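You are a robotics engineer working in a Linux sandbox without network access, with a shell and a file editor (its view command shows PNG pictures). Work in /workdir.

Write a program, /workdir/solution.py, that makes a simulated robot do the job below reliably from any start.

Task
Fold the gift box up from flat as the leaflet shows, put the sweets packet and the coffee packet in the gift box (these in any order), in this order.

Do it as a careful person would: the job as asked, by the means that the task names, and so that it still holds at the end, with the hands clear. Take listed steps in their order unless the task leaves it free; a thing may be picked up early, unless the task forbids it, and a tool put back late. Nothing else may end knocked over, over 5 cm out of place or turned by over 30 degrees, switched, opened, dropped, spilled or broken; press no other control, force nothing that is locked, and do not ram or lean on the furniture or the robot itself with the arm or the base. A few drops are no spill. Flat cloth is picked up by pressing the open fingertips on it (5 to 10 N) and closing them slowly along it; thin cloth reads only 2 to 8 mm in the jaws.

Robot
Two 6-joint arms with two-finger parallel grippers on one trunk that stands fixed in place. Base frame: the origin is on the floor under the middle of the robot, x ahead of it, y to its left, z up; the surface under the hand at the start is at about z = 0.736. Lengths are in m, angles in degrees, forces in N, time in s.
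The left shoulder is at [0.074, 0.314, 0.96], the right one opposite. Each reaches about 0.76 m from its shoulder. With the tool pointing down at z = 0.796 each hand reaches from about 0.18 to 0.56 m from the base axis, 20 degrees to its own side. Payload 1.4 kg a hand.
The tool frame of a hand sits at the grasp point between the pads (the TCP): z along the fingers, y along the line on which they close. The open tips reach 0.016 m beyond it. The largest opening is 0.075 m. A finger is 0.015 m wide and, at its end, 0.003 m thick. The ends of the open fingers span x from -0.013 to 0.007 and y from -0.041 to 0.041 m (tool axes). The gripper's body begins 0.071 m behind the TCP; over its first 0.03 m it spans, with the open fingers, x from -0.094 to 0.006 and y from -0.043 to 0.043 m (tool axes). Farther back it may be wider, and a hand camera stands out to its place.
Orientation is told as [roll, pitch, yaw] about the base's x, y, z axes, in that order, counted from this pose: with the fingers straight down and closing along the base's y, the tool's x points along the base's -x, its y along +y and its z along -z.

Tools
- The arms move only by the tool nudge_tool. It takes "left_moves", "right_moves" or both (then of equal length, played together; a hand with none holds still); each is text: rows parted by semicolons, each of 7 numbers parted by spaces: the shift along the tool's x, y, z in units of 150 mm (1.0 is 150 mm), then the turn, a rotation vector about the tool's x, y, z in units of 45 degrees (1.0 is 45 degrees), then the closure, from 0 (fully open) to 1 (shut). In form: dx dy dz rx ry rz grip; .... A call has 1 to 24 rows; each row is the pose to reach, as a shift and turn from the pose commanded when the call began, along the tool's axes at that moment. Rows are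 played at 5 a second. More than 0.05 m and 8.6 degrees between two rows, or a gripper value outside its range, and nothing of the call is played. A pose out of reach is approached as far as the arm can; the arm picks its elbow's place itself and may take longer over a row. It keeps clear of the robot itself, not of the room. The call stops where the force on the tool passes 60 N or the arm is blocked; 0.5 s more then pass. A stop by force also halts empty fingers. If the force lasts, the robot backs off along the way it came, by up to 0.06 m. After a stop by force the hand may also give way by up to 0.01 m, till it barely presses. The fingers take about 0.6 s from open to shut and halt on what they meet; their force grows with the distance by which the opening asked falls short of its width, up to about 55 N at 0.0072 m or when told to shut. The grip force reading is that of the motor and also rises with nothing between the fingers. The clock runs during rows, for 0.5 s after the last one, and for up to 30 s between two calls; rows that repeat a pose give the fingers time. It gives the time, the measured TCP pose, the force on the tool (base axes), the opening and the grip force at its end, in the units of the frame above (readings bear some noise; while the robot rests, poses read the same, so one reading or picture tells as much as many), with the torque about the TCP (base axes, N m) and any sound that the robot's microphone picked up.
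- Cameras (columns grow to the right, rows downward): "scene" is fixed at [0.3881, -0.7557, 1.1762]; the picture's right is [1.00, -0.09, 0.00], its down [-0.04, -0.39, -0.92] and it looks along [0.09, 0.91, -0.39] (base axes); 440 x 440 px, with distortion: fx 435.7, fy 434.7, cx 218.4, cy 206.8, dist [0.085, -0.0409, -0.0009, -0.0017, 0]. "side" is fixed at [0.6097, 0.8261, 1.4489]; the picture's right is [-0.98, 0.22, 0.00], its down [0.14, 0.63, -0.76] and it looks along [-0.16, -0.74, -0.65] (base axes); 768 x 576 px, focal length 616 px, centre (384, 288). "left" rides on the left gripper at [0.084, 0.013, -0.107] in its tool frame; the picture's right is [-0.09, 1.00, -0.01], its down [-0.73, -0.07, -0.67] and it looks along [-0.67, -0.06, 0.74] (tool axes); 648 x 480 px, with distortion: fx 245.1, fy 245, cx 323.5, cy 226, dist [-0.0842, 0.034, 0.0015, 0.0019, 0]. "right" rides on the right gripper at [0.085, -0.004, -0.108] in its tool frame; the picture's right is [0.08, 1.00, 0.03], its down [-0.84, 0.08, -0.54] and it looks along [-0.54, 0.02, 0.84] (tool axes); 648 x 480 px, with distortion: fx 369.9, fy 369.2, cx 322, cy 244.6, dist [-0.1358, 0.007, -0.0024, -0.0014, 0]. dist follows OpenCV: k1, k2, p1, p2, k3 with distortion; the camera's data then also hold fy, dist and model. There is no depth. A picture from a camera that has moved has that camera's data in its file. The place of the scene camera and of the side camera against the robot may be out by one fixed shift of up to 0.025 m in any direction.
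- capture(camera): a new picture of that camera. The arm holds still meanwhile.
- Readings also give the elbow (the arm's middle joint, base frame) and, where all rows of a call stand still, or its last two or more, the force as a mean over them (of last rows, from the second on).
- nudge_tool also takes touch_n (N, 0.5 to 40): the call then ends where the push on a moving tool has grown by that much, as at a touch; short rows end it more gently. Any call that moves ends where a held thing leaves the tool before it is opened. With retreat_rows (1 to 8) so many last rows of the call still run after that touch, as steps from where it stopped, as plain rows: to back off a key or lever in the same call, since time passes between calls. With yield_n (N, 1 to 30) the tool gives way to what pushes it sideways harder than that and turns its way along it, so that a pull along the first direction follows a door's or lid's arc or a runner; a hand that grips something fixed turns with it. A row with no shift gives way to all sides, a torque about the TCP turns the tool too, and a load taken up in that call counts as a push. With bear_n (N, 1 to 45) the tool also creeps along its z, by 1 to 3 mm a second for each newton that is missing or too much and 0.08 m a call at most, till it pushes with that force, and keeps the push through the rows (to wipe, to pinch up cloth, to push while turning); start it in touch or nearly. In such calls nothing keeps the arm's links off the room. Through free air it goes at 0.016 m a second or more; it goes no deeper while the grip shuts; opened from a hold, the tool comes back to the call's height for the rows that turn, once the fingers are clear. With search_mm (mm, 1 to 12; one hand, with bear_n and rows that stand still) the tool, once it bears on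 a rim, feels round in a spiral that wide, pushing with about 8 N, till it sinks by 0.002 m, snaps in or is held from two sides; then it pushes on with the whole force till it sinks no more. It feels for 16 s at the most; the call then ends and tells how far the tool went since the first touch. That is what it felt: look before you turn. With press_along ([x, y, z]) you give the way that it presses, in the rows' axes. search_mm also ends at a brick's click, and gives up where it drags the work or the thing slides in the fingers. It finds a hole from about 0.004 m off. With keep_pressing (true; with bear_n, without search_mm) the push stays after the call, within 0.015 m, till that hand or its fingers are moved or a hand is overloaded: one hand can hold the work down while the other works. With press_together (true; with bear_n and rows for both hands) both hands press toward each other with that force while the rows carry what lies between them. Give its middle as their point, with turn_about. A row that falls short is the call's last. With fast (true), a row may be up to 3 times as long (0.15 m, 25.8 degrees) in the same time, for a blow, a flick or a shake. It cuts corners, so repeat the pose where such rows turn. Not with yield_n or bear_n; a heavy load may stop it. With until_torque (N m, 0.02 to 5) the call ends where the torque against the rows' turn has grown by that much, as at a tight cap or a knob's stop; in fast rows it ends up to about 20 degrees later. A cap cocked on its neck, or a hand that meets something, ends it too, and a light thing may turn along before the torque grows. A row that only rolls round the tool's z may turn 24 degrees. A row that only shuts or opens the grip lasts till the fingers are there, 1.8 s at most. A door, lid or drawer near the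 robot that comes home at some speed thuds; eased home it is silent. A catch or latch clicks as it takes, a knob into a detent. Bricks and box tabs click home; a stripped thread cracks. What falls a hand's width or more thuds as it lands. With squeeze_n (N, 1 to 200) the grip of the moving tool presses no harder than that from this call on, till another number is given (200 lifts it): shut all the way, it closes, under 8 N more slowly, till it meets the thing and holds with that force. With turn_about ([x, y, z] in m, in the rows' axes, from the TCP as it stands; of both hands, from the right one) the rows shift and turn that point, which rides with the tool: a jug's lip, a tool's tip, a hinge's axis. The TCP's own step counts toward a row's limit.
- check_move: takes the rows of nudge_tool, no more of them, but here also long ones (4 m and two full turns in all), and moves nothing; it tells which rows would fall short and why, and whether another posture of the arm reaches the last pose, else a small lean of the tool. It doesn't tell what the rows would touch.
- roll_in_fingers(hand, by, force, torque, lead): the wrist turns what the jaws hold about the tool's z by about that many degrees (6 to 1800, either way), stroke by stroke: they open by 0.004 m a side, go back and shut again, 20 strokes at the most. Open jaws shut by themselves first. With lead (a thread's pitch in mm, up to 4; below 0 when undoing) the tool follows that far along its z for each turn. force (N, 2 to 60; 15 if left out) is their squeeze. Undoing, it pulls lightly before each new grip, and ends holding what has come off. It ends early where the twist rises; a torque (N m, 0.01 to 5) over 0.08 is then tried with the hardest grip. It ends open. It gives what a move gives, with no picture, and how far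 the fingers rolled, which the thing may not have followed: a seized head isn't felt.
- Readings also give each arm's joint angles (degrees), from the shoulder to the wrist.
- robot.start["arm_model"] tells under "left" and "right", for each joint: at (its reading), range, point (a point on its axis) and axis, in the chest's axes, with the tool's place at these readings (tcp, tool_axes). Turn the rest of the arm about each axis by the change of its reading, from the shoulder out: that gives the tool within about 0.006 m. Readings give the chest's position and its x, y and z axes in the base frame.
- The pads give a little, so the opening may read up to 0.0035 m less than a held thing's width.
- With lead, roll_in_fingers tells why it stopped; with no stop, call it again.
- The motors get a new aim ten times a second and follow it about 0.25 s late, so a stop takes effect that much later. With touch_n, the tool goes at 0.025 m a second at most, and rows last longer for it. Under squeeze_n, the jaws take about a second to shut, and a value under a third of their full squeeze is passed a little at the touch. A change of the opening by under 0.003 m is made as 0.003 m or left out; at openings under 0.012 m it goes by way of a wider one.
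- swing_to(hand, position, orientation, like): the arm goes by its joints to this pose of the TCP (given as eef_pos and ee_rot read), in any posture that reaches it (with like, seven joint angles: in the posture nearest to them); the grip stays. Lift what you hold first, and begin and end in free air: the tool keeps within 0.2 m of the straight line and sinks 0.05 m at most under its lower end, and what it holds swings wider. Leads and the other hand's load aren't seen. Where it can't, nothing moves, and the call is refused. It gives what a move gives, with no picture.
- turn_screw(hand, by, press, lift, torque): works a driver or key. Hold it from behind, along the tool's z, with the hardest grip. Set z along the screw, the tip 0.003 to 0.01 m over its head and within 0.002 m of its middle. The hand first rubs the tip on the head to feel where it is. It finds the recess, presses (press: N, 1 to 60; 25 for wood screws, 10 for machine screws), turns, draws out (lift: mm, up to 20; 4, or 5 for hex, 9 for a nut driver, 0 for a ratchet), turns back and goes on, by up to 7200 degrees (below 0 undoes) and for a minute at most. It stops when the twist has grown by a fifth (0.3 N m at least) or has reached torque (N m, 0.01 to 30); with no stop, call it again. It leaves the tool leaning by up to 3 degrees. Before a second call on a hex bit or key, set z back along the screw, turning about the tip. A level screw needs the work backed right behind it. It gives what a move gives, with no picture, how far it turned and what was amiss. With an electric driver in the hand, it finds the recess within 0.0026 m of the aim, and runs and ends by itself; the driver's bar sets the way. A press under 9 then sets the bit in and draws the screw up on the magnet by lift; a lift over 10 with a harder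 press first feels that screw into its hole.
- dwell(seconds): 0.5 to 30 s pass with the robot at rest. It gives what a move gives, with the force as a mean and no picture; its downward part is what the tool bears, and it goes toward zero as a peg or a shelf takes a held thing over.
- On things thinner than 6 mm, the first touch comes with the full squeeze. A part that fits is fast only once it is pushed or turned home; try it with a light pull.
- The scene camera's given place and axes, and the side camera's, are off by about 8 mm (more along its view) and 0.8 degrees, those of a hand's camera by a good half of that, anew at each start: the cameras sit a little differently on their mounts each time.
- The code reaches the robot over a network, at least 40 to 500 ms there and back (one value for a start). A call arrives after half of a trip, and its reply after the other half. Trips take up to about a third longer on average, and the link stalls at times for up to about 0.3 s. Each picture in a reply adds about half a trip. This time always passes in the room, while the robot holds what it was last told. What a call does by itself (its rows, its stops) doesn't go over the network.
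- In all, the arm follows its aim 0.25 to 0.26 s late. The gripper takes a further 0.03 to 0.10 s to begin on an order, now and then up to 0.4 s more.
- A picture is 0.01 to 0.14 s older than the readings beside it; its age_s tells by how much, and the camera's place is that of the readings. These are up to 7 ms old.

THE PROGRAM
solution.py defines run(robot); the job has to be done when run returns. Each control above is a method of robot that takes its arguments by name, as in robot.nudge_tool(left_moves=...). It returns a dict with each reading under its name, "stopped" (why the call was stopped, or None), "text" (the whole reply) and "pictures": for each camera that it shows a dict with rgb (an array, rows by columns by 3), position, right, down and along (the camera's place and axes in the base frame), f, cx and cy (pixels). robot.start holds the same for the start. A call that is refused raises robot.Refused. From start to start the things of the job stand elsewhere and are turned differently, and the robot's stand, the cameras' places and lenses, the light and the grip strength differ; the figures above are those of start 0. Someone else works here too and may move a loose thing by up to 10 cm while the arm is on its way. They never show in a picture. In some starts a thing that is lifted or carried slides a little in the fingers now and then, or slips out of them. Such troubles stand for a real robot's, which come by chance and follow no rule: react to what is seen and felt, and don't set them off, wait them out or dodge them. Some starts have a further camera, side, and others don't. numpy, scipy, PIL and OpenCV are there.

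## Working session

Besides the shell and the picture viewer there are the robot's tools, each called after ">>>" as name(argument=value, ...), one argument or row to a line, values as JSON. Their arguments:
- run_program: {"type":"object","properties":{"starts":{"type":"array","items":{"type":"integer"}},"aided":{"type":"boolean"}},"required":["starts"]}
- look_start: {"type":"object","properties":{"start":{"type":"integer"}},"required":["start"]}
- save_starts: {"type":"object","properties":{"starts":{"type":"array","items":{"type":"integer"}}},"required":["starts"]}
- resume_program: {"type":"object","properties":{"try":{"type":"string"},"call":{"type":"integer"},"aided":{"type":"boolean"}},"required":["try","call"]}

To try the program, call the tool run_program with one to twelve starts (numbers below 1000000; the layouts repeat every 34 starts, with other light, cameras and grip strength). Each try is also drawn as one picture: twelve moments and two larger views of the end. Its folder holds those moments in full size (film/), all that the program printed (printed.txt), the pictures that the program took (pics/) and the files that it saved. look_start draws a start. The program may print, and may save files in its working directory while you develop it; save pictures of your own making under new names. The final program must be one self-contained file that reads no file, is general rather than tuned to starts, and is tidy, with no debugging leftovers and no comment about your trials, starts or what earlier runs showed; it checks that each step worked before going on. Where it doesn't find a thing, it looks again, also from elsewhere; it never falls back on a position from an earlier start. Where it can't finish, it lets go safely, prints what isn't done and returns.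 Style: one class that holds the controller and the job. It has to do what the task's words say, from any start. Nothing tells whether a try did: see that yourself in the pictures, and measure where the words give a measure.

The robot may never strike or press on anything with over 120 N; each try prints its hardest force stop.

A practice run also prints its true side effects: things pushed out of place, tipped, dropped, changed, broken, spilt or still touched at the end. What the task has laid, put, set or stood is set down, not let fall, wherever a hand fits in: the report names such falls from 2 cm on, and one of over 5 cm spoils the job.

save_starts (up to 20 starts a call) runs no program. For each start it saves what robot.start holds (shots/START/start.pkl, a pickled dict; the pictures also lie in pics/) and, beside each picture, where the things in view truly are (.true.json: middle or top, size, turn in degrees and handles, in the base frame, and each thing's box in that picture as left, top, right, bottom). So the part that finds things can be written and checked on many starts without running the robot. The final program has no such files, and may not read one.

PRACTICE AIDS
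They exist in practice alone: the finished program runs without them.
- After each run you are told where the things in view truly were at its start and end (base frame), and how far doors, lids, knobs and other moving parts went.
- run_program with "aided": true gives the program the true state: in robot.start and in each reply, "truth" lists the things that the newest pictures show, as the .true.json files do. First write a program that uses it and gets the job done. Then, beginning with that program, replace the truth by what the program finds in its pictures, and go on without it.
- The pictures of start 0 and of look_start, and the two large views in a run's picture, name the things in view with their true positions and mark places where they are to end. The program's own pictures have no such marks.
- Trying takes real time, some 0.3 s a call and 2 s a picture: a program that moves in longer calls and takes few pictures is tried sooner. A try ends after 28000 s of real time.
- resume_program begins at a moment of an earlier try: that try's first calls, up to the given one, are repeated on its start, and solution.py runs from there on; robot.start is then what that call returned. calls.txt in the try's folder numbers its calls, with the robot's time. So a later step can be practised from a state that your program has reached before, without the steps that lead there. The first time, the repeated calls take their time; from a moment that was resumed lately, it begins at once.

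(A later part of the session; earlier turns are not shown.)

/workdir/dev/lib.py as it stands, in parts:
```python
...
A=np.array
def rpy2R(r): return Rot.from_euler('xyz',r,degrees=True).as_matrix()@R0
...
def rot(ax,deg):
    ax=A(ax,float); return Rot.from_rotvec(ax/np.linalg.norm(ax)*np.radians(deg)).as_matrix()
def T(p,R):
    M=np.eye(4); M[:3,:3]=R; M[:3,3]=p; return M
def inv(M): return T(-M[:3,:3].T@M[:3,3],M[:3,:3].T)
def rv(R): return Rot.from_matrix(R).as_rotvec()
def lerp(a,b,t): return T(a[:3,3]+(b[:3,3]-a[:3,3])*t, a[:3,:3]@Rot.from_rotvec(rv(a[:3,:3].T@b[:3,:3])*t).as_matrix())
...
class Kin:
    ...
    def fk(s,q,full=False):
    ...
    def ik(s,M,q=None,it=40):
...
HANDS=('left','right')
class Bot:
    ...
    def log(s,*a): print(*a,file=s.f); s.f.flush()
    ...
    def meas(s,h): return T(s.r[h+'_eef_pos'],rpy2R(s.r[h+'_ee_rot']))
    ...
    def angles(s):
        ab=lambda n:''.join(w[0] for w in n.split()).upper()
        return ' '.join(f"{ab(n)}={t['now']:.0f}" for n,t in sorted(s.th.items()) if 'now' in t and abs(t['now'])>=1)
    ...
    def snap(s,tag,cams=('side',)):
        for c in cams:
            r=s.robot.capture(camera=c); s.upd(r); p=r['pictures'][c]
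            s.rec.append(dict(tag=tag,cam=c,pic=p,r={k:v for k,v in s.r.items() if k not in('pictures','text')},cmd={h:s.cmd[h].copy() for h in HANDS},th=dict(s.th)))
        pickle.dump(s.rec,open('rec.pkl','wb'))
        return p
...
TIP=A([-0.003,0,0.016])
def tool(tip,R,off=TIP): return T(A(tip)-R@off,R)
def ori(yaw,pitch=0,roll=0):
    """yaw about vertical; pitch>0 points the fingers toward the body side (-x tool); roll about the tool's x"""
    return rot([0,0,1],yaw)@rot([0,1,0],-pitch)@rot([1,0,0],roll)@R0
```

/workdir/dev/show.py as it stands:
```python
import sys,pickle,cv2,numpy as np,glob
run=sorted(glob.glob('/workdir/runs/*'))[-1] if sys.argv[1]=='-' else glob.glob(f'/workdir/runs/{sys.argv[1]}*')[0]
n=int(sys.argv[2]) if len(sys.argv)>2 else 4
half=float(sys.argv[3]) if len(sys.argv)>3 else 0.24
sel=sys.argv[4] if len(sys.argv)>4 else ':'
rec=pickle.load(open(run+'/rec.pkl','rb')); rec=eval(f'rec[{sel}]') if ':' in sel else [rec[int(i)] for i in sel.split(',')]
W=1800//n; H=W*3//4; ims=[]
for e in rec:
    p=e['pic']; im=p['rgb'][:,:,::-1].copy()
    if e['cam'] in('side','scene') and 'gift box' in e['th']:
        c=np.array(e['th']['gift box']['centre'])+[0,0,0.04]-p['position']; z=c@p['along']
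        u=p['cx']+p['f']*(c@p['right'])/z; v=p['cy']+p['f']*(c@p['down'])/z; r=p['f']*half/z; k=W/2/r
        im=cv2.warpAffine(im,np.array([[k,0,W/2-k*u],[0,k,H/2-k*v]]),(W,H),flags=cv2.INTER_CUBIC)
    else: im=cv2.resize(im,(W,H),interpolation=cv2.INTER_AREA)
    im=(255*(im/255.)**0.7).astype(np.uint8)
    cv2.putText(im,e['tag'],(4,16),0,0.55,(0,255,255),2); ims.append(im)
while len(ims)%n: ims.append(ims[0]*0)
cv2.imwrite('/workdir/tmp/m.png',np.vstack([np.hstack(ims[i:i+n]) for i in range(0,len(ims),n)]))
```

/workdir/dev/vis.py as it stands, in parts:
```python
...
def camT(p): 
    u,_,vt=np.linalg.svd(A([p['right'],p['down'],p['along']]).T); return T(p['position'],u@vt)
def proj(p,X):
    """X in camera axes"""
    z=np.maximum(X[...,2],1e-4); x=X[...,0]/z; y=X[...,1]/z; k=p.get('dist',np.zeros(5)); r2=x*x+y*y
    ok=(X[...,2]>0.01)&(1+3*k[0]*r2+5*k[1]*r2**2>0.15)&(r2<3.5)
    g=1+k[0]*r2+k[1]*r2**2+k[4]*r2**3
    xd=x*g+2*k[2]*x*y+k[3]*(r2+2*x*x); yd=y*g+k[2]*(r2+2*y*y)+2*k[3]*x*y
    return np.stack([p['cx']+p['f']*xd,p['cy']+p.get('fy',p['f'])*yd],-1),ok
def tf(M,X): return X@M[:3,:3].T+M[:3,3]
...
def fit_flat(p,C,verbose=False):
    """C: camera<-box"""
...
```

View /workdir/tmp/m.png

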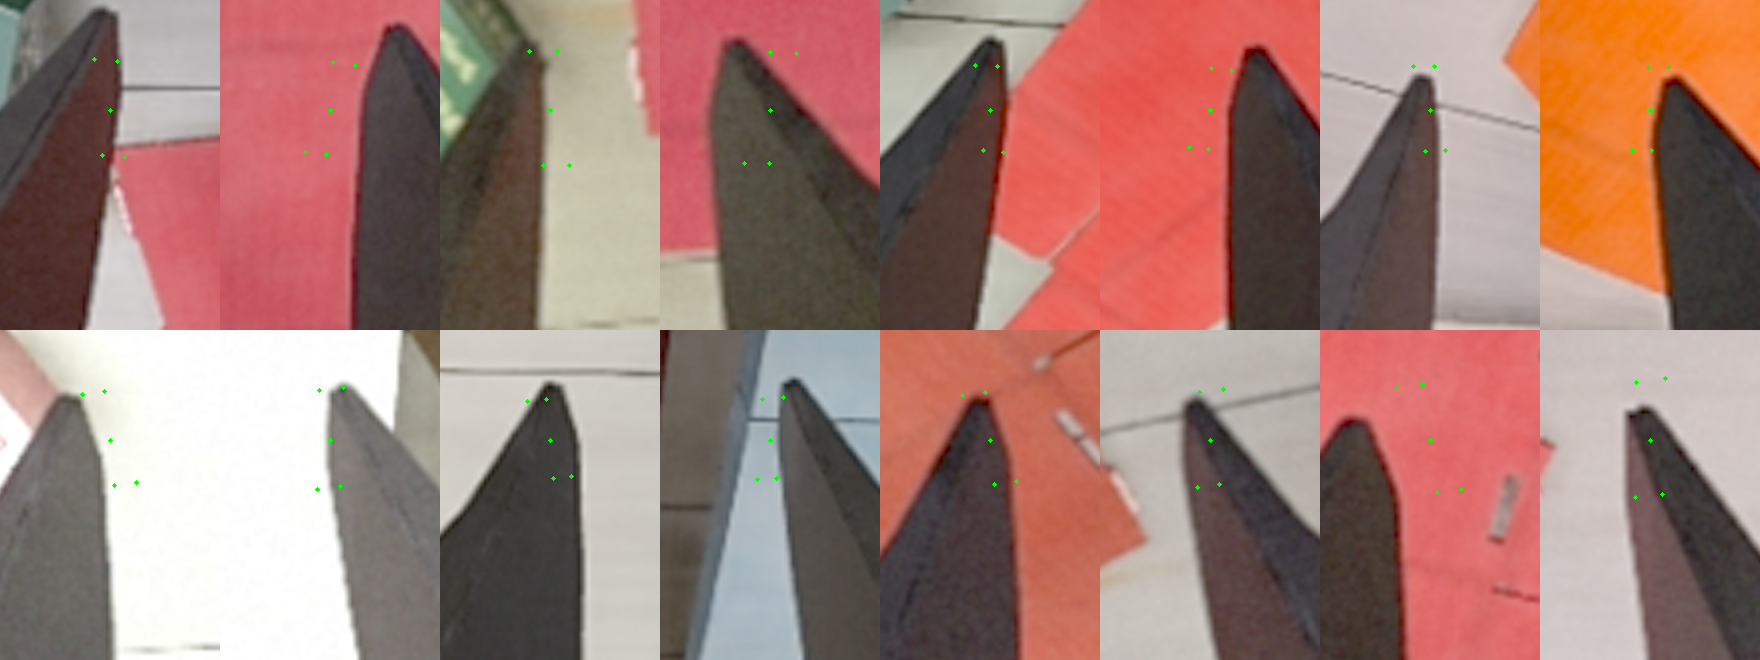

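```bash
cd /workdir; cat >> dev/vis.py <<'E'
APEX=A([0.004,0.039,0.016])
def find_tips(p,C,width=0.075):
    """C: camera<-tool. pixel apexes of both fingers"""
    out=[]; val=cv2.GaussianBlur(p['rgb'].astype('f4'),(0,0),0.6).max(2)
    for sg in(-1,1):
        a=A([APEX[0],sg*(APEX[1]-0.0375+width/2),APEX[2]])
        (u,b),_=proj(p,tf(C,A([a,a+[-0.008,sg*0.003,-0.03]])))
        n=int(p['f']*0.14); x0,y0=int(u[0]-n),int(u[1]-n); 
        if x0<0 or y0<0: return None
        w=val[y0:y0+3*n,x0:x0+2*n]
        dark=np.percentile(w[2*n:],15); bright=np.percentile(w[:n//2],30)
        if bright<dark+35: return None
        m=(w<(dark+bright)/2).astype('u1'); m=cv2.morphologyEx(m,cv2.MORPH_OPEN,np.ones((3,3)))
        k,lab,st,_=cv2.connectedComponentsWithStats(m); 
        if k<2: return None
        j=1+st[1:,4].argmax(); ys,xs=np.nonzero(lab==j); t=ys.min()
        if t<3: return None
        s=ys<=t+2; out.append([x0+xs[s].mean(),y0+t-0.5])
    return A(out)
def rays(p,u):
    Kc=A([[p['f'],0,p['cx']],[0,p.get('fy',p['f']),p['cy']],[0,0,1]])
    x=cv2.undistortPointsIter(A(u,float).reshape(-1,1,2),Kc,A(p.get('dist',np.zeros(5)),float),None,None,(3,30,1e-8))[:,0]
    return np.c_[x,np.ones(len(x))]
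def tips3d(p,C,u,sep=0.078):
    d=rays(p,u); y=C[:3,1]; l=np.linalg.lstsq(np.c_[-d[0],d[1]],y*sep,rcond=None)[0]
    return tf(inv(C),d*l[:,None])
E
cat > tmp/an3.py <<'E'
import sys,glob; sys.path.insert(0,'/workdir/dev')
from vis import *
np.set_printoptions(linewidth=200,suppress=True,precision=1)
X=[]
for s in range(34):
  for h in HANDS:
    d=pickle.load(open(f'shots/{s}/start.pkl','rb')); p=d['pictures'][h]; M=T(d[h+'_eef_pos'],rpy2R(d[h+'_ee_rot'])); C=inv(camT(p))@M
    u=find_tips(p,C)
    if u is None: continue
    x=tips3d(p,C,u); X.append(x.mean(0)*1e3)
    if s in(4,29): print(s,h,x*1e3)
X=A(X); print(len(X),np.median(X,0),X.mean(0),X.std(0)); print(np.sort(X[:,2]))
E
python3 tmp/an3.py
cat > dev/ctl.py <<'E'
from vis import *
OP=np.radians([0.42,1.0,0.95,1.3,1.22,1.0]); OM=np.radians([-0.42,-1.65,-1.05,-1.5,-1.25,-1.1])
AM=pickle.load(open('/workdir/shots/0/start.pkl','rb'))['arm_model']
class Ctl(Bot):
    """targets are true poses; corr[h] (joint offsets) turns read joints into true ones"""
    def __init__(s,robot):
        super().__init__(robot)
        s.kin={h:Kin(AM[h]) for h in HANDS}; s.dq={h:np.zeros(6) for h in HANDS}; s.X={}; s.bias={h:np.zeros(6) for h in HANDS}
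        s.qc={h:s.qm(h) for h in HANDS}; s.qt={h:s.qm(h) for h in HANDS}; s.calls=0
        if 'arm_model' not in robot.start and os.path.exists('/workdir/tmp/state.pkl'):
            S=pickle.load(open('/workdir/tmp/state.pkl','rb')); st=min(S,key=lambda e:abs(e['time']-s.r['time'])); s.log('resumed',st['time'],s.r['time']); s.__dict__.update(st['d'])
        s.states=[]
    def keep(s):
        import copy
        s.states.append(dict(time=s.r['time'],d=copy.deepcopy({k:getattr(s,k) for k in('cmd','grip','dq','X','bias','qc','qt','th')}))); pickle.dump(s.states,open('state.pkl','wb'))
    def qm(s,h): return s.kin[h].ik(s.meas(h),s.q(h))[0]
    def true(s,h): return s.kin[h].fk(s.qm(h)+s.dq[h])
    def goal(s,h): return s.kin[h].fk(s.qt[h]+s.dq[h])
    def go(s,left=None,right=None,step=0.025,dstep=6,hold=0,learn=False,**kw):
        K={h:(k if isinstance(k,list) else [k]) for h,k in zip(HANDS,(left,right)) if k is not None}
        n=max(len(k) for k in K.values()); rows={h:[] for h in K}; cur={h:(s.goal(h),s.grip[h]) for h in K}
        ref={h:s.qm(h) for h in K}; off={h:np.clip(s.qc[h]-ref[h]-s.bias[h],OM,OP) for h in K}; q={h:s.qt[h] for h in K}; q0=dict(ref)
        for i in range(n):
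            nx={}
            for h,k in K.items():
                e=k[min(i,len(k)-1)]; nx[h]=e if isinstance(e,tuple) else (e,cur[h][1])
            m=max(max(np.linalg.norm((nx[h][0]-cur[h][0])[:3,3])/step,np.degrees(np.linalg.norm(rv(cur[h][0][:3,:3].T@nx[h][0][:3,:3])))/dstep) for h in K)
            m=max(1,int(np.ceil(m-1e-6)))
            for j in range(1,m+1):
                for h in K:
                    kin=s.kin[h]; qq,e=kin.ik(lerp(cur[h][0],nx[h][0],j/m),q[h]+s.dq[h]); q[h]=qq-s.dq[h]
                    if e>0.002 and j==m: s.log('   ik short',h,round(e,4),np.degrees(qq).round(0))
                    d=q[h]-ref[h]; mv=np.abs(d)>np.radians(0.08); off[h]=np.where(mv,np.where(d>0,OP,OM),off[h]); ref[h]=np.where(mv,q[h],ref[h])
                    qc=np.clip(q[h]+off[h]+s.bias[h],kin.rng[:,0]+0.01,kin.rng[:,1]-0.01)
                    rows[h].append((kin.fk(qc),cur[h][1]+(nx[h][1]-cur[h][1])*j/m))
            cur=nx
        r=s.path(**rows,step=0.048,dstep=8.3,hold=hold,**kw)
        for h in K:
            qm=s.qm(h)
            if r['stopped'] or s.short:
                s.qt[h]=qm; s.qc[h]=qm+s.bias[h]+off[h]*0.7; s.cmd[h]=s.kin[h].fk(s.qc[h])
            else:
                s.qt[h]=q[h]; s.qc[h]=s.kin[h].ik(s.cmd[h],q[h])[0]
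                if learn: s.bias[h]+=np.where(np.abs(qm-q0[h])>np.radians(0.3),0.7*np.clip(q[h]-qm,-0.03,0.03),0)
        s.keep()
        return r
    def path(s,*a,**k):
        s.short=False; return super().path(*a,**k)
    def upd(s,r):
        if 'out of reach' in r['text']: s.short=True
        super().upd(r)
    def swing(s,h,M):
        q,e=s.kin[h].ik(M,s.q(h)); q=q-s.dq[h]; super().swing(h,s.kin[h].fk(q)); s.qt[h]=q; s.qc[h]=q.copy(); s.bias[h]*=0; s.keep()
    def calib(s,h,B=None,tips=False):
        """joint offsets from one picture of the flat blank at true pose B"""
        p=s.snap('cal',[h]); s.rec.pop(); B=s.box() if B is None else B
        if h not in s.X or tips:
            X=inv(s.meas(h))@camT(p); u=find_tips(p,inv(X))
            if u is not None: d=tips3d(p,inv(X),u).mean(0)-APEX*[1,0,1]; X[:3,3]-=d; s.log('tips',h,(d*1e3).round(1))
            else: s.log('no tips',h)
            s.X[h]=X
        o=fit_flat(p,inv(s.true(h)@s.X[h])@B)
        if o is None: s.log('nofit'); return
        Mt=B@inv(o[0])@inv(s.X[h]); qm=s.qm(h); old=s.true(h); s.dq[h]=s.kin[h].ik(Mt,qm)[0]-qm
        s.log('cal',h,f'res {o[1]:.2f} n {o[2]}','dq',np.degrees(s.dq[h]).round(1),'chg',((Mt-old)[:3,3]*1e3).round(1)); s.keep()
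    def box(s):
        th=s.th; t=th['gift box']; y=t['yaw']%180
        for a,c in(('left inner wall','right inner wall'),('left outer wall','right outer wall')):
            if a in th and c in th and t['tilt']==0:
                d=A(th[a]['pivot'])-th[c]['pivot']; y2=np.degrees(np.arctan2(d[1],d[0]))%180
                if abs(y2-y)<0.8: y=y2; break
        return T([t['centre'][0],t['centre'][1],(t['foot_top_z'][0]+t['centre'][2]-0.0015)/2],rot([0,0,1],y-90))
    def st(s,tag,hs=(),off=TIP):
        b=s.th['gift box']; B=s.box(); o=f"[{tag}] t={s.r['time']} {b['centre']} {b['yaw']:.0f} tilt{b['tilt']} {s.angles()}"
        for h in hs:
            M=s.true(h); f=lambda M:(tf(inv(B),tf(M,off))*1e3).round(1)
            o+=f" |{h[0]} tip{f(M)} lag{(f(s.goal(h))-f(M)).round(0)} F{np.round(s.r[h+'_force']).astype(int)} w{s.r[h+'_width']*1e3:.0f}"
        s.log(o)
PARK={'left':T([0.22,0.42,0.95],ori(0)),'right':T([0.22,-0.42,0.95],ori(0))}
E
```

```text
4 left [[ 11.6 -44.3  17.1]
 [ 11.6  33.7  17.1]]
29 left [[  6.  -38.3  13. ]
 [  6.4  39.6  13.2]]
29 right [[  7.3 -39.5  13.9]
 [  7.4  38.5  13.9]]
60 [ 7.  -0.5 12.4] [ 7.6 -0.2 11.7] [5.5 3.  5.5]
[-11.6  -2.8   4.5   5.4   5.5   6.1   6.1   6.4   6.6   6.7   7.5   7.5   7.7   8.4   8.5   8.7   9.1   9.2   9.3   9.7  10.3  10.5  10.5  10.7  10.8  10.9  11.   11.3  11.3  12.3  12.5  12.6  12.8
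  13.1  13.1  13.2  13.4  13.8  13.9  14.1  14.2  14.2  14.6  15.2  15.2  15.3  15.5  15.7  15.7  16.6  17.1  17.3  17.7  18.3  18.9  18.9  19.6  19.6  20.1  21.2]
```

```bash
cd /workdir; sed -i 's/^APEX=.*/APEX=A([0.0055,0.0395,0.0145])/; s/sep=0.078/sep=0.079/' dev/vis.py; cat > solution.py <<'E'
import sys; sys.path.insert(0,'/workdir/dev')
from ctl import *
def run(robot):
    b=Ctl(robot)
    def fr():
        global B,RB
        B=b.box(); RB=B[:3,:3]
    P=lambda x,y,z:(B@A([x,y,z,1]))[:3]
    fr(); b.swing('left',PARK['left'])
    F=A([-0.003,0.0375,0.016]); G=A([-0.003,-0.0375,0.016]); r=['right']
    RR=RB@ori(90,0,-2)
    b.go(right=tool(P(-0.03,0.03,0.10),RR,F),learn=True); b.calib('right')
    b.go(right=tool(P(-0.131,-0.03,0.03),RR,F),learn=True); b.calib('right')
    b.go(right=tool(P(-0.131,-0.03,0.012),RR,F),step=0.01); b.st('hover',r,F)
    b.go(right=tool(P(-0.131,-0.03,-0.008),RR,F),step=0.005); b.snap('down',('scene','right'));b.st('down',r,F)
    b.go(right=(b.goal('right'),0.3),hold=5,squeeze_n=8); b.snap('sq',('scene','right'));b.st('sq',r,F); b.log(b.r['right_grasp_force'])
    M=b.goal('right'); piv=P(-0.06,-0.03,0.0)
    for a in (5,10,16,24):
        Rr=rot(RB[:,1],a); b.go(right=T(piv-Rr@piv,Rr)@M,dstep=1.5); b.st(f'roll{a}',r,F)
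        if a in(10,24): b.snap(f'roll{a}',('scene',))
    b.go(right=(b.goal('right'),0),hold=3,squeeze_n=200); b.st('open')
    b.go(right=tool(P(-0.14,-0.06,0.08),RR,F)); b.st('rel')
    fr()
    RL=RB@ori(-90,25); b.go(right=tool(P(-0.14,-0.10,0.08),RR,F))
    b.swing('left',tool(P(0.01,0.09,0.10),RL)); b.calib('left')
    b.go(left=tool(P(0.01,0.075,0.02),RL)); b.go(left=tool(P(0.01,0.075,-0.02),RL),step=0.005); b.st('hold',['left'])
    for ph in (10,30):
        fr(); RR=RB@ori(90,0,-ph); y=-0.07
        b.go(right=tool(P(-0.131,y,0.03),RR,F),learn=True);  b.calib('right')
        b.go(right=tool(P(-0.131,y,-0.003),RR,F),step=0.005); b.st('down',r,F)
        b.go(right=[tool(P(-0.131,y,0.0),RR,F),tool(P(-0.105,y,0.0),RR,F)],step=0.005); b.st('push',r,F)
        for z in (0.003,0.006,0.012,0.02):
            b.go(right=tool(P(-0.105,y,z),RR,F),step=0.002); b.st(f'z{z}',r,F)
            if z in (0.012,): b.snap(f'z{z}',('scene',))
        b.go(right=tool(P(-0.15,y,0.04),RR,F)); b.st('rel')
E
cat > dev/last.sh <<'E'
#!/bin/bash
cd /workdir; d=$(ls -d runs/* | tail -1); cat $d/log.txt | cut -c1-260; cp $d/state.pkl tmp/state_$(basename $d).pkl 2>/dev/null; rm -f tmp/m.png; python3 dev/show.py - "$@"
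E
chmod +x dev/last.sh
```

```text
(no output)
```

>>> run_program(
  starts=[4],
  aided=true,
)

```text
start 4: the program ran to its end; ended at 53 s after 45 calls; force stops 0; side effects: giftbox is still touched; picture: runs/008_start4/film.png
truly, at the start (base frame, m): gift box middle [0.407, -0.094, 0.732], turned -87.0 degrees; sweets packet middle [0.253, 0.223, 0.745], turned -95.0 degrees; gift box inside top [0.411, -0.094, 0.734], turned -87.0 degrees; coffee packet middle [0.424, -0.394, 0.749], turned 28.0 degrees; gift box left front ear middle [0.306, 0.036, 0.732], turned to 0.0 degrees (shut 90.0, open 0.0); gift box left outer wall middle [0.4, 0.044, 0.732], turned to 0.0 degrees (shut 90.0, open 0.0); gift box left wall top middle [0.398, 0.076, 0.732], turned to 0.0 degrees (shut 90.0, open 0.0); gift box left inner wall middle [0.397, 0.108, 0.732], turned to 0.0 degrees (shut 90.0, open 0.0); gift box front wall middle [0.311, -0.099, 0.732], turned to 0.0 degrees (shut 90.0, open 0.0); gift box right front ear middle [0.319, -0.233, 0.732], turned to 0.0 degrees (shut 90.0, open 0.0); gift box right wall top middle [0.415, -0.263, 0.732], turned to 0.0 degrees (shut 90.0, open 0.0); gift box left back ear middle [0.494, 0.045, 0.732], turned to 0.0 degrees (shut 90.0, open 0.0); gift box right outer wall middle [0.414, -0.231, 0.732], turned to 0.0 degrees (shut 90.0, open 0.0); gift box right inner wall middle [0.417, -0.295, 0.732], turned to 0.0 degrees (shut 90.0, open 0.0); gift box back wall middle [0.502, -0.089, 0.732], turned to 0.0 degrees (shut 90.0, open 0.0); gift box right back ear middle [0.508, -0.224, 0.732], turned to 0.0 degrees (shut 90.0, open 0.0)
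truly, at the end (base frame, m): gift box middle [0.424, -0.1, 0.732], turned -83.0 degrees; sweets packet middle [0.253, 0.223, 0.745], turned -95.0 degrees; gift box inside top [0.428, -0.099, 0.734], turned -83.0 degrees; coffee packet middle [0.424, -0.394, 0.749], turned 28.0 degrees; gift box left outer wall middle [0.409, 0.037, 0.732], turned to 0.0 degrees (shut 90.0, open 0.0); gift box left wall top middle [0.405, 0.069, 0.732], turned to 0.0 degrees (shut 90.0, open 0.0); gift box left back ear middle [0.503, 0.045, 0.732], turned to 0.0 degrees (shut 90.0, open 0.0); gift box front wall middle [0.329, -0.11, 0.733], turned to 1.1 degrees (shut 90.0, open 0.0); gift box right front ear middle [0.346, -0.244, 0.733], turned to 0.0 degrees (shut 90.0, open 0.0); gift box left front ear middle [0.315, 0.024, 0.733], turned to 0.0 degrees (shut 90.0, open 0.0); gift box back wall middle [0.519, -0.089, 0.732], turned to 0.0 degrees (shut 90.0, open 0.0); gift box left inner wall middle [0.401, 0.101, 0.732], turned to 0.0 degrees (shut 90.0, open 0.0); gift box right outer wall middle [0.44, -0.236, 0.732], turned to 0.0 degrees (shut 90.0, open 0.0); gift box right wall top middle [0.444, -0.268, 0.732], turned to -0.0 degrees (shut 90.0, open 0.0); gift box right inner wall middle [0.447, -0.3, 0.732], turned to 0.0 degrees (shut 90.0, open 0.0); gift box right back ear middle [0.533, -0.223, 0.732], turned to 0.0 degrees (shut 90.0, open 0.0)
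truly, parts that move: gift box left front ear turns from 90 (shut) to 0 (open) degrees: 0 at the start, 0 to 0 on the way, 0 at the end; gift box left outer wall turns from 90 (shut) to 0 (open) degrees: 0 at the start, 0 to 0 on the way, 0 at the end; gift box left wall top turns from 90 (shut) to 0 (open) degrees: 0 at the start, 0 to 0 on the way, 0 at the end; gift box left inner wall turns from 90 (shut) to 0 (open) degrees: 0 at the start, 0 to 0 on the way, 0 at the end; gift box front wall turns from 90 (shut) to 0 (open) degrees: 0 at the start, 0 to 2.8 on the way, 1.1 at the end; gift box right front ear turns from 90 (shut) to 0 (open) degrees: 0 at the start, 0 to 0 on the way, 0 at the end; gift box right wall top turns from 90 (shut) to 0 (open) degrees: 0 at the start, 0 to 0 on the way, -0 at the end; gift box left back ear turns from 90 (shut) to 0 (open) degrees: 0 at the start, 0 to 0 on the way, 0 at the end
```

```bash
/workdir/dev/last.sh 4 0.15
```

```text
tips right [-4.9 -4.5  8.3]
cal right res 0.12 n 147 dq [-0.6  1.6 -2.2  2.4  0.3 -0.6] chg [ 2.5 -5.  -1.3]
cal right res 0.13 n 115 dq [-1.1  1.4 -1.4  1.3  0.5 -0.9] chg [ 1.1 -3.7 -1.7]
[hover] t=8.8 [0.407, -0.094, 0.732] -87 tilt0  |r tip[-127.1  -26.6   13. ] lag[-4. -3. -1.] F[-3 -4  2] w75
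[down] t=10.2 [0.407, -0.094, 0.732] -87 tilt0  |r tip[-127.5  -28.    -1.9] lag[-4. -2. -6.] F[ 0 -1  8] w75
[sq] t=12.3 [0.406, -0.094, 0.732] -87 tilt0  |r tip[-128.4  -29.3   -2.3] lag[-1. -2. -6.] F[-1 -2 10] w62
5.7
[roll5] t=14.1 [0.417, -0.088, 0.732] -87 tilt0 FW=3 |r tip[-134.5  -29.6    2.3] lag[-8. -5. -4.] F[-4 -2  4] w52
[roll10] t=15.6 [0.417, -0.088, 0.732] -87 tilt0  |r tip[-134.7  -30.2    7.6] lag[-7. -4. -3.] F[-5 -2  4] w52
[roll16] t=17.4 [0.417, -0.088, 0.732] -87 tilt0  |r tip[-133.9  -30.8   14.4] lag[-7. -3. -2.] F[-5 -3  4] w52
[roll24] t=19.2 [0.417, -0.088, 0.732] -87 tilt0  |r tip[-131.7  -31.1   23.4] lag[-7. -3. -2.] F[-7 -3  3] w52
[open] t=20.7 [0.418, -0.088, 0.732] -87 tilt0 
[rel] t=22.4 [0.412, -0.095, 0.732] -87 tilt0 
tips left [ 6.1 -2.4  3.3]
cal left res 0.21 n 198 dq [-1.1  1.7 -2.2  3.6  0.3  0.4] chg [ 1.  10.8 -3.8]
[hold] t=28.9 [0.413, -0.096, 0.732] -87 tilt0  |l tip[11.2 73.9  3.8] lag[ -2.   2. -24.] F[-4  3 13] w75
cal right res 0.15 n 160 dq [-0.9  1.3 -1.6  1.6  0.3 -0.5] chg [-0.5  1.9  0.7]
[down] t=32.4 [0.413, -0.096, 0.732] -87 tilt0  |r tip[-126.8  -68.4   -0.5] lag[-4. -2. -2.] F[-1  0  7] w75
[push] t=34.4 [0.417, -0.098, 0.732] -86 tilt0  |r tip[-122.2  -66.7   -0.6] lag[13. -0.  1.] F[-8 -3  3] w75
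[z0.003] t=35.5 [0.42, -0.099, 0.732] -85 tilt0  |r tip[-121.   -66.2    1.5] lag[7. 3. 2.] F[-4  0 -4] w75
[z0.006] t=36.8 [0.421, -0.099, 0.732] -85 tilt0 FW=1 |r tip[-112.6  -60.6   10.8] lag[-3. -2. -5.] F[ 0  1 -4] w75
[z0.012] t=38.0 [0.421, -0.099, 0.732] -85 tilt0 FW=1 |r tip[-113.6  -61.4   13.1] lag[-2. -1. -1.] F[-2 -1 -4] w75
[z0.02] t=39.6 [0.421, -0.099, 0.732] -85 tilt0 FW=1 |r tip[-116.9  -62.3   17.3] lag[2. 0. 3.] F[ 0  0 -7] w75
[rel] t=40.6 [0.421, -0.099, 0.732] -85 tilt0 FW=1
cal right res 0.19 n 156 dq [-1.5  1.1 -1.3  1.5 -0.4 -1.3] chg [ 0.1 -1.8 -0.4]
[down] t=44.2 [0.421, -0.099, 0.732] -85 tilt0 FW=1 |r tip[-129.5  -69.6    0.9] lag[-2. -0. -4.] F[-3  0 14] w75
[push] t=46.2 [0.421, -0.099, 0.732] -85 tilt0 FW=1 |r tip[-1.272e+02 -7.190e+01  1.000e-01] lag[22.  2. -0.] F[-17   0  23] w75
[z0.003] t=47.3 [0.421, -0.099, 0.732] -85 tilt0 FW=1 |r tip[-126.3  -72.4    1.2] lag[21.  2.  2.] F[-12   2   8] w75
[z0.006] t=48.4 [0.421, -0.099, 0.732] -85 tilt0 FW=1 |r tip[-126.2  -72.5    1.4] lag[21.  2.  5.] F[-11   2   3] w75
[z0.012] t=49.8 [0.424, -0.099, 0.732] -83 tilt0 FW=1 |r tip[-109.4  -69.5   11.9] lag[0. 2. 0.] F[-1  0 -4] w75
[z0.02] t=51.6 [0.424, -0.1, 0.732] -83 tilt0 FW=1 |r tip[-101.9  -62.7   22.1] lag[-7. -4. -2.] F[-2  1 -6] w75
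[rel] t=52.6 [0.424, -0.1, 0.732] -83 tilt0 FW=1
```

View /workdir/tmp/m.png

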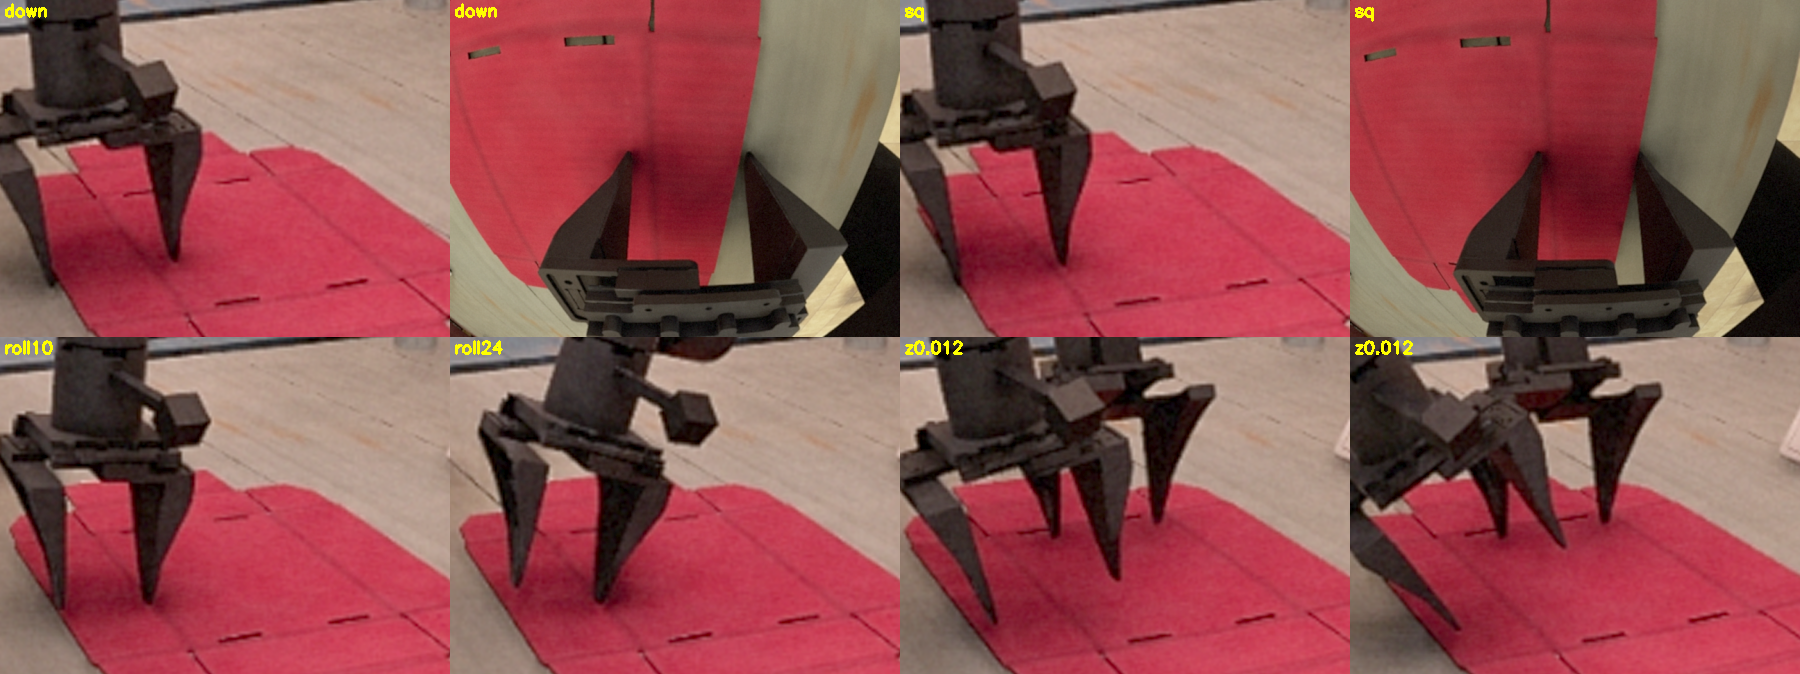

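```bash
cd /workdir; cat > solution.py <<'E'
import sys; sys.path.insert(0,'/workdir/dev')
from ctl import *
def run(robot):
    b=Ctl(robot)
    def fr():
        global B,RB
        B=b.box(); RB=B[:3,:3]
    P=lambda x,y,z:(B@A([x,y,z,1]))[:3]
    fr(); b.swing('left',PARK['left'])
    F=A([-0.003,0.0375,0.016]); G=A([-0.003,-0.0375,0.016]); r=['right']
    RR=RB@ori(90,0,-2)
    b.go(right=tool(P(-0.03,0.03,0.10),RR,F),learn=True); b.calib('right')
    for sq,r0,dp in ((6,-1,0.025),(10,-1,0.03),(3,-1,0.025),(8,-2.5,0.03)):
        fr(); RR=RB@ori(90,0,r0); b.log('== ',sq,r0,dp)
        b.go(right=tool(P(-0.131,-0.03,0.03),RR,F),learn=True); b.calib('right')
        b.go(right=tool(P(-0.129,-0.03,0.010),RR,F),step=0.01,learn=True)
        b.go(right=tool(P(-0.129,-0.03,-dp),RR,F),step=0.006); b.st('down',r,F)
        b.go(right=(b.goal('right'),0.2),hold=5,squeeze_n=sq); b.snap('sq',('right',));b.st('sq',r,F)
        M=b.goal('right'); piv=P(-0.055,-0.03,-dp)
        for a in (3,7,14,24):
            Rr=rot(RB[:,1],a); b.go(right=T(piv-Rr@piv,Rr)@M,dstep=2.5); b.st(f'roll{a}',r,F)
        b.snap(f'roll{a}',('scene',))
        b.go(right=(b.goal('right'),0),hold=3,squeeze_n=200); b.st('open')
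        b.go(right=tool(P(-0.135,-0.03,0.06),RR,F)); b.st('rel')
        if b.th['front wall']['now']>5: break
E
```

```text
(no output)
```

>>> run_program(
  starts=[4],
  aided=true,
)

```text
start 4: the program ran to its end; ended at 38 s after 29 calls; force stops 0; side effects: none; picture: runs/009_start4/film.png
truly, at the start (base frame, m): gift box middle [0.407, -0.094, 0.732], turned -87.0 degrees; sweets packet middle [0.253, 0.223, 0.745], turned -95.0 degrees; gift box inside top [0.411, -0.094, 0.734], turned -87.0 degrees; coffee packet middle [0.424, -0.394, 0.749], turned 28.0 degrees; gift box left front ear middle [0.306, 0.036, 0.732], turned to 0.0 degrees (shut 90.0, open 0.0); gift box left outer wall middle [0.4, 0.044, 0.732], turned to 0.0 degrees (shut 90.0, open 0.0); gift box left wall top middle [0.398, 0.076, 0.732], turned to 0.0 degrees (shut 90.0, open 0.0); gift box left inner wall middle [0.397, 0.108, 0.732], turned to 0.0 degrees (shut 90.0, open 0.0); gift box front wall middle [0.311, -0.099, 0.732], turned to 0.0 degrees (shut 90.0, open 0.0); gift box right front ear middle [0.319, -0.233, 0.732], turned to 0.0 degrees (shut 90.0, open 0.0); gift box right wall top middle [0.415, -0.263, 0.732], turned to 0.0 degrees (shut 90.0, open 0.0); gift box left back ear middle [0.494, 0.045, 0.732], turned to 0.0 degrees (shut 90.0, open 0.0); gift box right outer wall middle [0.414, -0.231, 0.732], turned to 0.0 degrees (shut 90.0, open 0.0); gift box right inner wall middle [0.417, -0.295, 0.732], turned to 0.0 degrees (shut 90.0, open 0.0); gift box back wall middle [0.502, -0.089, 0.732], turned to 0.0 degrees (shut 90.0, open 0.0); gift box right back ear middle [0.508, -0.224, 0.732], turned to 0.0 degrees (shut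 90.0, open 0.0)
truly, at the end (base frame, m): gift box middle [0.406, -0.093, 0.732], turned -88.0 degrees; sweets packet middle [0.253, 0.223, 0.745], turned -95.0 degrees; gift box inside top [0.41, -0.093, 0.734], turned -88.0 degrees; coffee packet middle [0.424, -0.394, 0.749], turned 28.0 degrees; gift box front wall middle [0.31, -0.097, 0.737], turned to 9.2 degrees (shut 90.0, open 0.0); gift box right front ear middle [0.318, -0.232, 0.737], turned to 0.0 degrees (shut 90.0, open 0.0); gift box right outer wall middle [0.411, -0.231, 0.732], turned to 0.1 degrees (shut 90.0, open 0.0); gift box left front ear middle [0.306, 0.037, 0.737], turned to 0.0 degrees (shut 90.0, open 0.0); gift box right wall top middle [0.413, -0.263, 0.732], turned to -0.0 degrees (shut 90.0, open 0.0); gift box left outer wall middle [0.4, 0.044, 0.732], turned to 0.0 degrees (shut 90.0, open 0.0); gift box back wall middle [0.501, -0.089, 0.732], turned to 0.0 degrees (shut 90.0, open 0.0); gift box right inner wall middle [0.414, -0.295, 0.732], turned to -0.0 degrees (shut 90.0, open 0.0); gift box left wall top middle [0.398, 0.076, 0.732], turned to -0.0 degrees (shut 90.0, open 0.0); gift box right back ear middle [0.506, -0.224, 0.732], turned to 0.0 degrees (shut 90.0, open 0.0); gift box left inner wall middle [0.397, 0.108, 0.732], turned to -0.0 degrees (shut 90.0, open 0.0); gift box left back ear middle [0.494, 0.045, 0.732], turned to 0.0 degrees (shut 90.0, open 0.0)
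truly, parts that move: gift box left front ear turns from 90 (shut) to 0 (open) degrees: 0 at the start, 0 to 0 on the way, 0 at the end; gift box left outer wall turns from 90 (shut) to 0 (open) degrees: 0 at the start, 0 to 0 on the way, 0 at the end; gift box left wall top turns from 90 (shut) to 0 (open) degrees: 0 at the start, 0 to 0 on the way, -0 at the end; gift box left inner wall turns from 90 (shut) to 0 (open) degrees: 0 at the start, 0 to 0 on the way, -0 at the end; gift box front wall turns from 90 (shut) to 0 (open) degrees: 0 at the start, 0 to 29.1 on the way, 9.2 at the end; gift box right front ear turns from 90 (shut) to 0 (open) degrees: 0 at the start, 0 to 0 on the way, 0 at the end; gift box right wall top turns from 90 (shut) to 0 (open) degrees: 0 at the start, 0 to 0 on the way, -0 at the end; gift box left back ear turns from 90 (shut) to 0 (open) degrees: 0 at the start, 0 to 0 on the way, 0 at the end
```

```bash
/workdir/dev/last.sh 4 0.15
```

```text
tips right [-3.7 -3.3  9.2]
cal right res 0.12 n 150 dq [-0.6  1.3 -1.6  2.   0.3 -0.7] chg [ 1.7 -5.8 -1.8]
==  6 -1 0.025
cal right res 0.12 n 117 dq [-1.2  1.4 -1.5  1.6  0.4 -1. ] chg [ 2.4 -2.4 -0.9]
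[down] t=10.7 [0.407, -0.094, 0.732] -87 tilt0  |r tip[-128.5  -29.2   -2.8] lag[ -0.  -1. -22.] F[-6 -4 24] w75
[sq] t=12.5 [0.406, -0.094, 0.732] -87 tilt0  |r tip[-126.5  -30.7   -3. ] lag[ -1.   0. -22.] F[-7 -2 25] w73
[roll3] t=14.2 [0.407, -0.093, 0.732] -87 tilt0 FW=2 |r tip[-1.249e+02 -3.150e+01  1.000e-01] lag[ -4.   0. -21.] F[-8 -1 18] w69
[roll7] t=15.2 [0.407, -0.093, 0.732] -87 tilt0 FW=7 |r tip[-124.6  -31.8    5.8] lag[ -4.   0. -22.] F[-9 -2 17] w69
[roll14] t=16.4 [0.407, -0.093, 0.732] -87 tilt0  |r tip[-123.1  -32.2   14.8] lag[ -4.   1. -22.] F[-6 -2 14] w68
[roll24] t=18.0 [0.406, -0.093, 0.732] -87 tilt0  |r tip[-116.7  -32.3   25.1] lag[ -5.   1. -20.] F[-5 -2 12] w58
[open] t=19.6 [0.406, -0.093, 0.732] -87 tilt0 
[rel] t=21.2 [0.406, -0.093, 0.732] -87 tilt0 
==  10 -1 0.03
cal right res 0.14 n 115 dq [-1.4  1.3 -1.6  2.  -0.2 -1.1] chg [-0.6 -0.2  0.7]
[down] t=25.8 [0.406, -0.093, 0.732] -87 tilt0  |r tip[-126.1  -26.4   -2.3] lag[ -3.  -4. -28.] F[-2 -2 29] w75
[sq] t=27.6 [0.405, -0.093, 0.732] -87 tilt0  |r tip[-127.   -26.6   -2.4] lag[ -1.  -3. -28.] F[-8 -2 29] w70
[roll3] t=29.3 [0.405, -0.093, 0.732] -87 tilt0 FW=3 |r tip[-126.   -27.6    1. ] lag[ -2.  -2. -27.] F[-10  -3  20] w69
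[roll7] t=30.3 [0.405, -0.093, 0.732] -87 tilt0 FW=7 |r tip[-125.9  -27.7    5.7] lag[ -2.  -2. -27.] F[-9  0 18] w69
[roll14] t=32.1 [0.406, -0.093, 0.732] -88 tilt0 FW=17 |r tip[-124.2  -28.2   15.8] lag[ -2.  -2. -28.] F[-8  0 18] w68
[roll24] t=34.2 [0.406, -0.093, 0.732] -88 tilt0 FW=29 |r tip[-120.5  -28.9   28.3] lag[ -2.  -2. -28.] F[-6 -2 14] w67
[open] t=36.0 [0.406, -0.093, 0.732] -88 tilt0 FW=9
[rel] t=37.6 [0.406, -0.093, 0.732] -88 tilt0 FW=9
```

View /workdir/tmp/m.png

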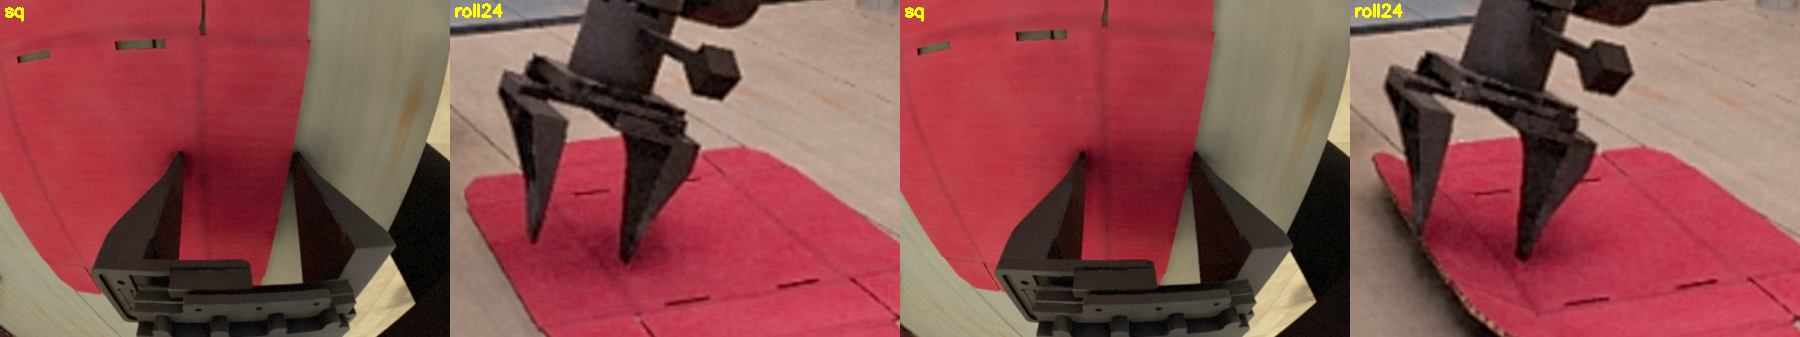

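```bash
cd /workdir; cp runs/009_start4/state.pkl tmp/state.pkl; cat > solution.py <<'E'
import sys; sys.path.insert(0,'/workdir/dev')
from ctl import *
def run(robot):
    b=Ctl(robot)
    def fr():
        global B,RB
        B=b.box(); RB=B[:3,:3]
    P=lambda x,y,z:(B@A([x,y,z,1]))[:3]
    fr()
    F=A([-0.003,0.0375,0.016]); r=['right']; RL=RB@ori(-80,30); y=-0.07
    RR=RB@ori(90,10,-45)
    b.go(right=[tool(P(-0.15,y,0.06),RB@ori(90,0,0),F),(tool(P(-0.15,y,0.05),RR),1)])
    b.swing('left',tool(P(0.02,0.09,0.10),RL)); b.calib('left')
    b.go(left=(tool(P(0.02,0.085,0.02),RL),1)); b.go(left=tool(P(0.02,0.085,-0.02),RL),step=0.005); b.st('hold',['left'])
    b.go(right=tool(P(-0.135,y,0.004),RR),step=0.01); b.st('low',r)
    b.go(right=tool(P(-0.112,y,0.004),RR),step=0.005); b.st('under',r); b.snap('under',['scene'])
    pt=lambda a,rad=0.04:tool(P(-0.0665-rad*np.cos(np.radians(a))-0.004,y,0.002+rad*np.sin(np.radians(a))),RB@ori(90,10,min(-10,-45+max(0,a-30)*0.6)))
    last=10
    for a in (45,70,90,110,130,150):
        b.go(right=[pt(t) for t in np.linspace(last,a,5)],step=0.01); b.st(f'a{a}',r); b.snap(f'a{a}',['scene'])
        last=max(a-45,10)
        b.go(right=[pt(t) for t in np.linspace(a,last,4)],step=0.01); b.st(f'rel',r)
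    b.upd(robot.dwell(seconds=10)); b.st('10s'); b.upd(robot.dwell(seconds=30)); b.st('40s');b.snap('rel',['scene'])
E
```

```text
(no output)
```

>>> resume_program(
  try="runs/009_start4",
  call=29,
  aided=true,
)

```text
start 4: the program ran to its end; ended at 114 s after 29 calls; force stops 0; side effects: giftbox is still touched; picture: runs/010_start4/film.png
truly, at the start (base frame, m): gift box middle [0.407, -0.094, 0.732], turned -87.0 degrees; sweets packet middle [0.253, 0.223, 0.745], turned -95.0 degrees; gift box inside top [0.411, -0.094, 0.734], turned -87.0 degrees; coffee packet middle [0.424, -0.394, 0.749], turned 28.0 degrees; gift box left front ear middle [0.306, 0.036, 0.732], turned to 0.0 degrees (shut 90.0, open 0.0); gift box left outer wall middle [0.4, 0.044, 0.732], turned to 0.0 degrees (shut 90.0, open 0.0); gift box left wall top middle [0.398, 0.076, 0.732], turned to 0.0 degrees (shut 90.0, open 0.0); gift box left inner wall middle [0.397, 0.108, 0.732], turned to 0.0 degrees (shut 90.0, open 0.0); gift box front wall middle [0.311, -0.099, 0.732], turned to 0.0 degrees (shut 90.0, open 0.0); gift box right front ear middle [0.319, -0.233, 0.732], turned to 0.0 degrees (shut 90.0, open 0.0); gift box right wall top middle [0.415, -0.263, 0.732], turned to 0.0 degrees (shut 90.0, open 0.0); gift box left back ear middle [0.494, 0.045, 0.732], turned to 0.0 degrees (shut 90.0, open 0.0); gift box right outer wall middle [0.414, -0.231, 0.732], turned to 0.0 degrees (shut 90.0, open 0.0); gift box right inner wall middle [0.417, -0.295, 0.732], turned to 0.0 degrees (shut 90.0, open 0.0); gift box back wall middle [0.502, -0.089, 0.732], turned to 0.0 degrees (shut 90.0, open 0.0); gift box right back ear middle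 [0.508, -0.224, 0.732], turned to 0.0 degrees (shut 90.0, open 0.0)
truly, at the end (base frame, m): gift box middle [0.41, -0.099, 0.732], turned -88.0 degrees; sweets packet middle [0.253, 0.223, 0.745], turned -95.0 degrees; gift box inside top [0.414, -0.099, 0.734], turned -88.0 degrees; coffee packet middle [0.424, -0.394, 0.749], turned 28.0 degrees; gift box left outer wall middle [0.405, 0.038, 0.732], turned to 0.0 degrees (shut 90.0, open 0.0); gift box left wall top middle [0.404, 0.07, 0.732], turned to -0.0 degrees (shut 90.0, open 0.0); gift box left back ear middle [0.5, 0.038, 0.732], turned to 0.0 degrees (shut 90.0, open 0.0); gift box right front ear middle [0.32, -0.237, 0.736], turned to -0.0 degrees (shut 90.0, open 0.0); gift box front wall middle [0.314, -0.103, 0.736], turned to 7.6 degrees (shut 90.0, open 0.0); gift box left inner wall middle [0.403, 0.102, 0.732], turned to -0.0 degrees (shut 90.0, open 0.0); gift box right outer wall middle [0.414, -0.237, 0.732], turned to 0.0 degrees (shut 90.0, open 0.0); gift box left front ear middle [0.311, 0.032, 0.736], turned to 0.0 degrees (shut 90.0, open 0.0); gift box back wall middle [0.505, -0.096, 0.732], turned to 0.0 degrees (shut 90.0, open 0.0); gift box right wall top middle [0.415, -0.269, 0.732], turned to -0.0 degrees (shut 90.0, open 0.0); gift box right inner wall middle [0.416, -0.301, 0.732], turned to -0.0 degrees (shut 90.0, open 0.0); gift box right back ear middle [0.508, -0.231, 0.732], turned to 0.0 degrees (shut 90.0, open 0.0)
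truly, parts that move: gift box left front ear turns from 90 (shut) to 0 (open) degrees: 0 at the start, 0 to 0 on the way, 0 at the end; gift box left outer wall turns from 90 (shut) to 0 (open) degrees: 0 at the start, 0 to 0 on the way, 0 at the end; gift box left wall top turns from 90 (shut) to 0 (open) degrees: 0 at the start, 0 to 0 on the way, -0 at the end; gift box left inner wall turns from 90 (shut) to 0 (open) degrees: 0 at the start, 0 to 0 on the way, -0 at the end; gift box front wall turns from 90 (shut) to 0 (open) degrees: 0 at the start, 0 to 29.1 on the way, 7.6 at the end; gift box right front ear turns from 90 (shut) to 0 (open) degrees: 0 at the start, 0 to 0 on the way, -0 at the end; gift box right wall top turns from 90 (shut) to 0 (open) degrees: 0 at the start, 0 to 0 on the way, -0 at the end; gift box left back ear turns from 90 (shut) to 0 (open) degrees: 0 at the start, 0 to 0 on the way, 0 at the end
```

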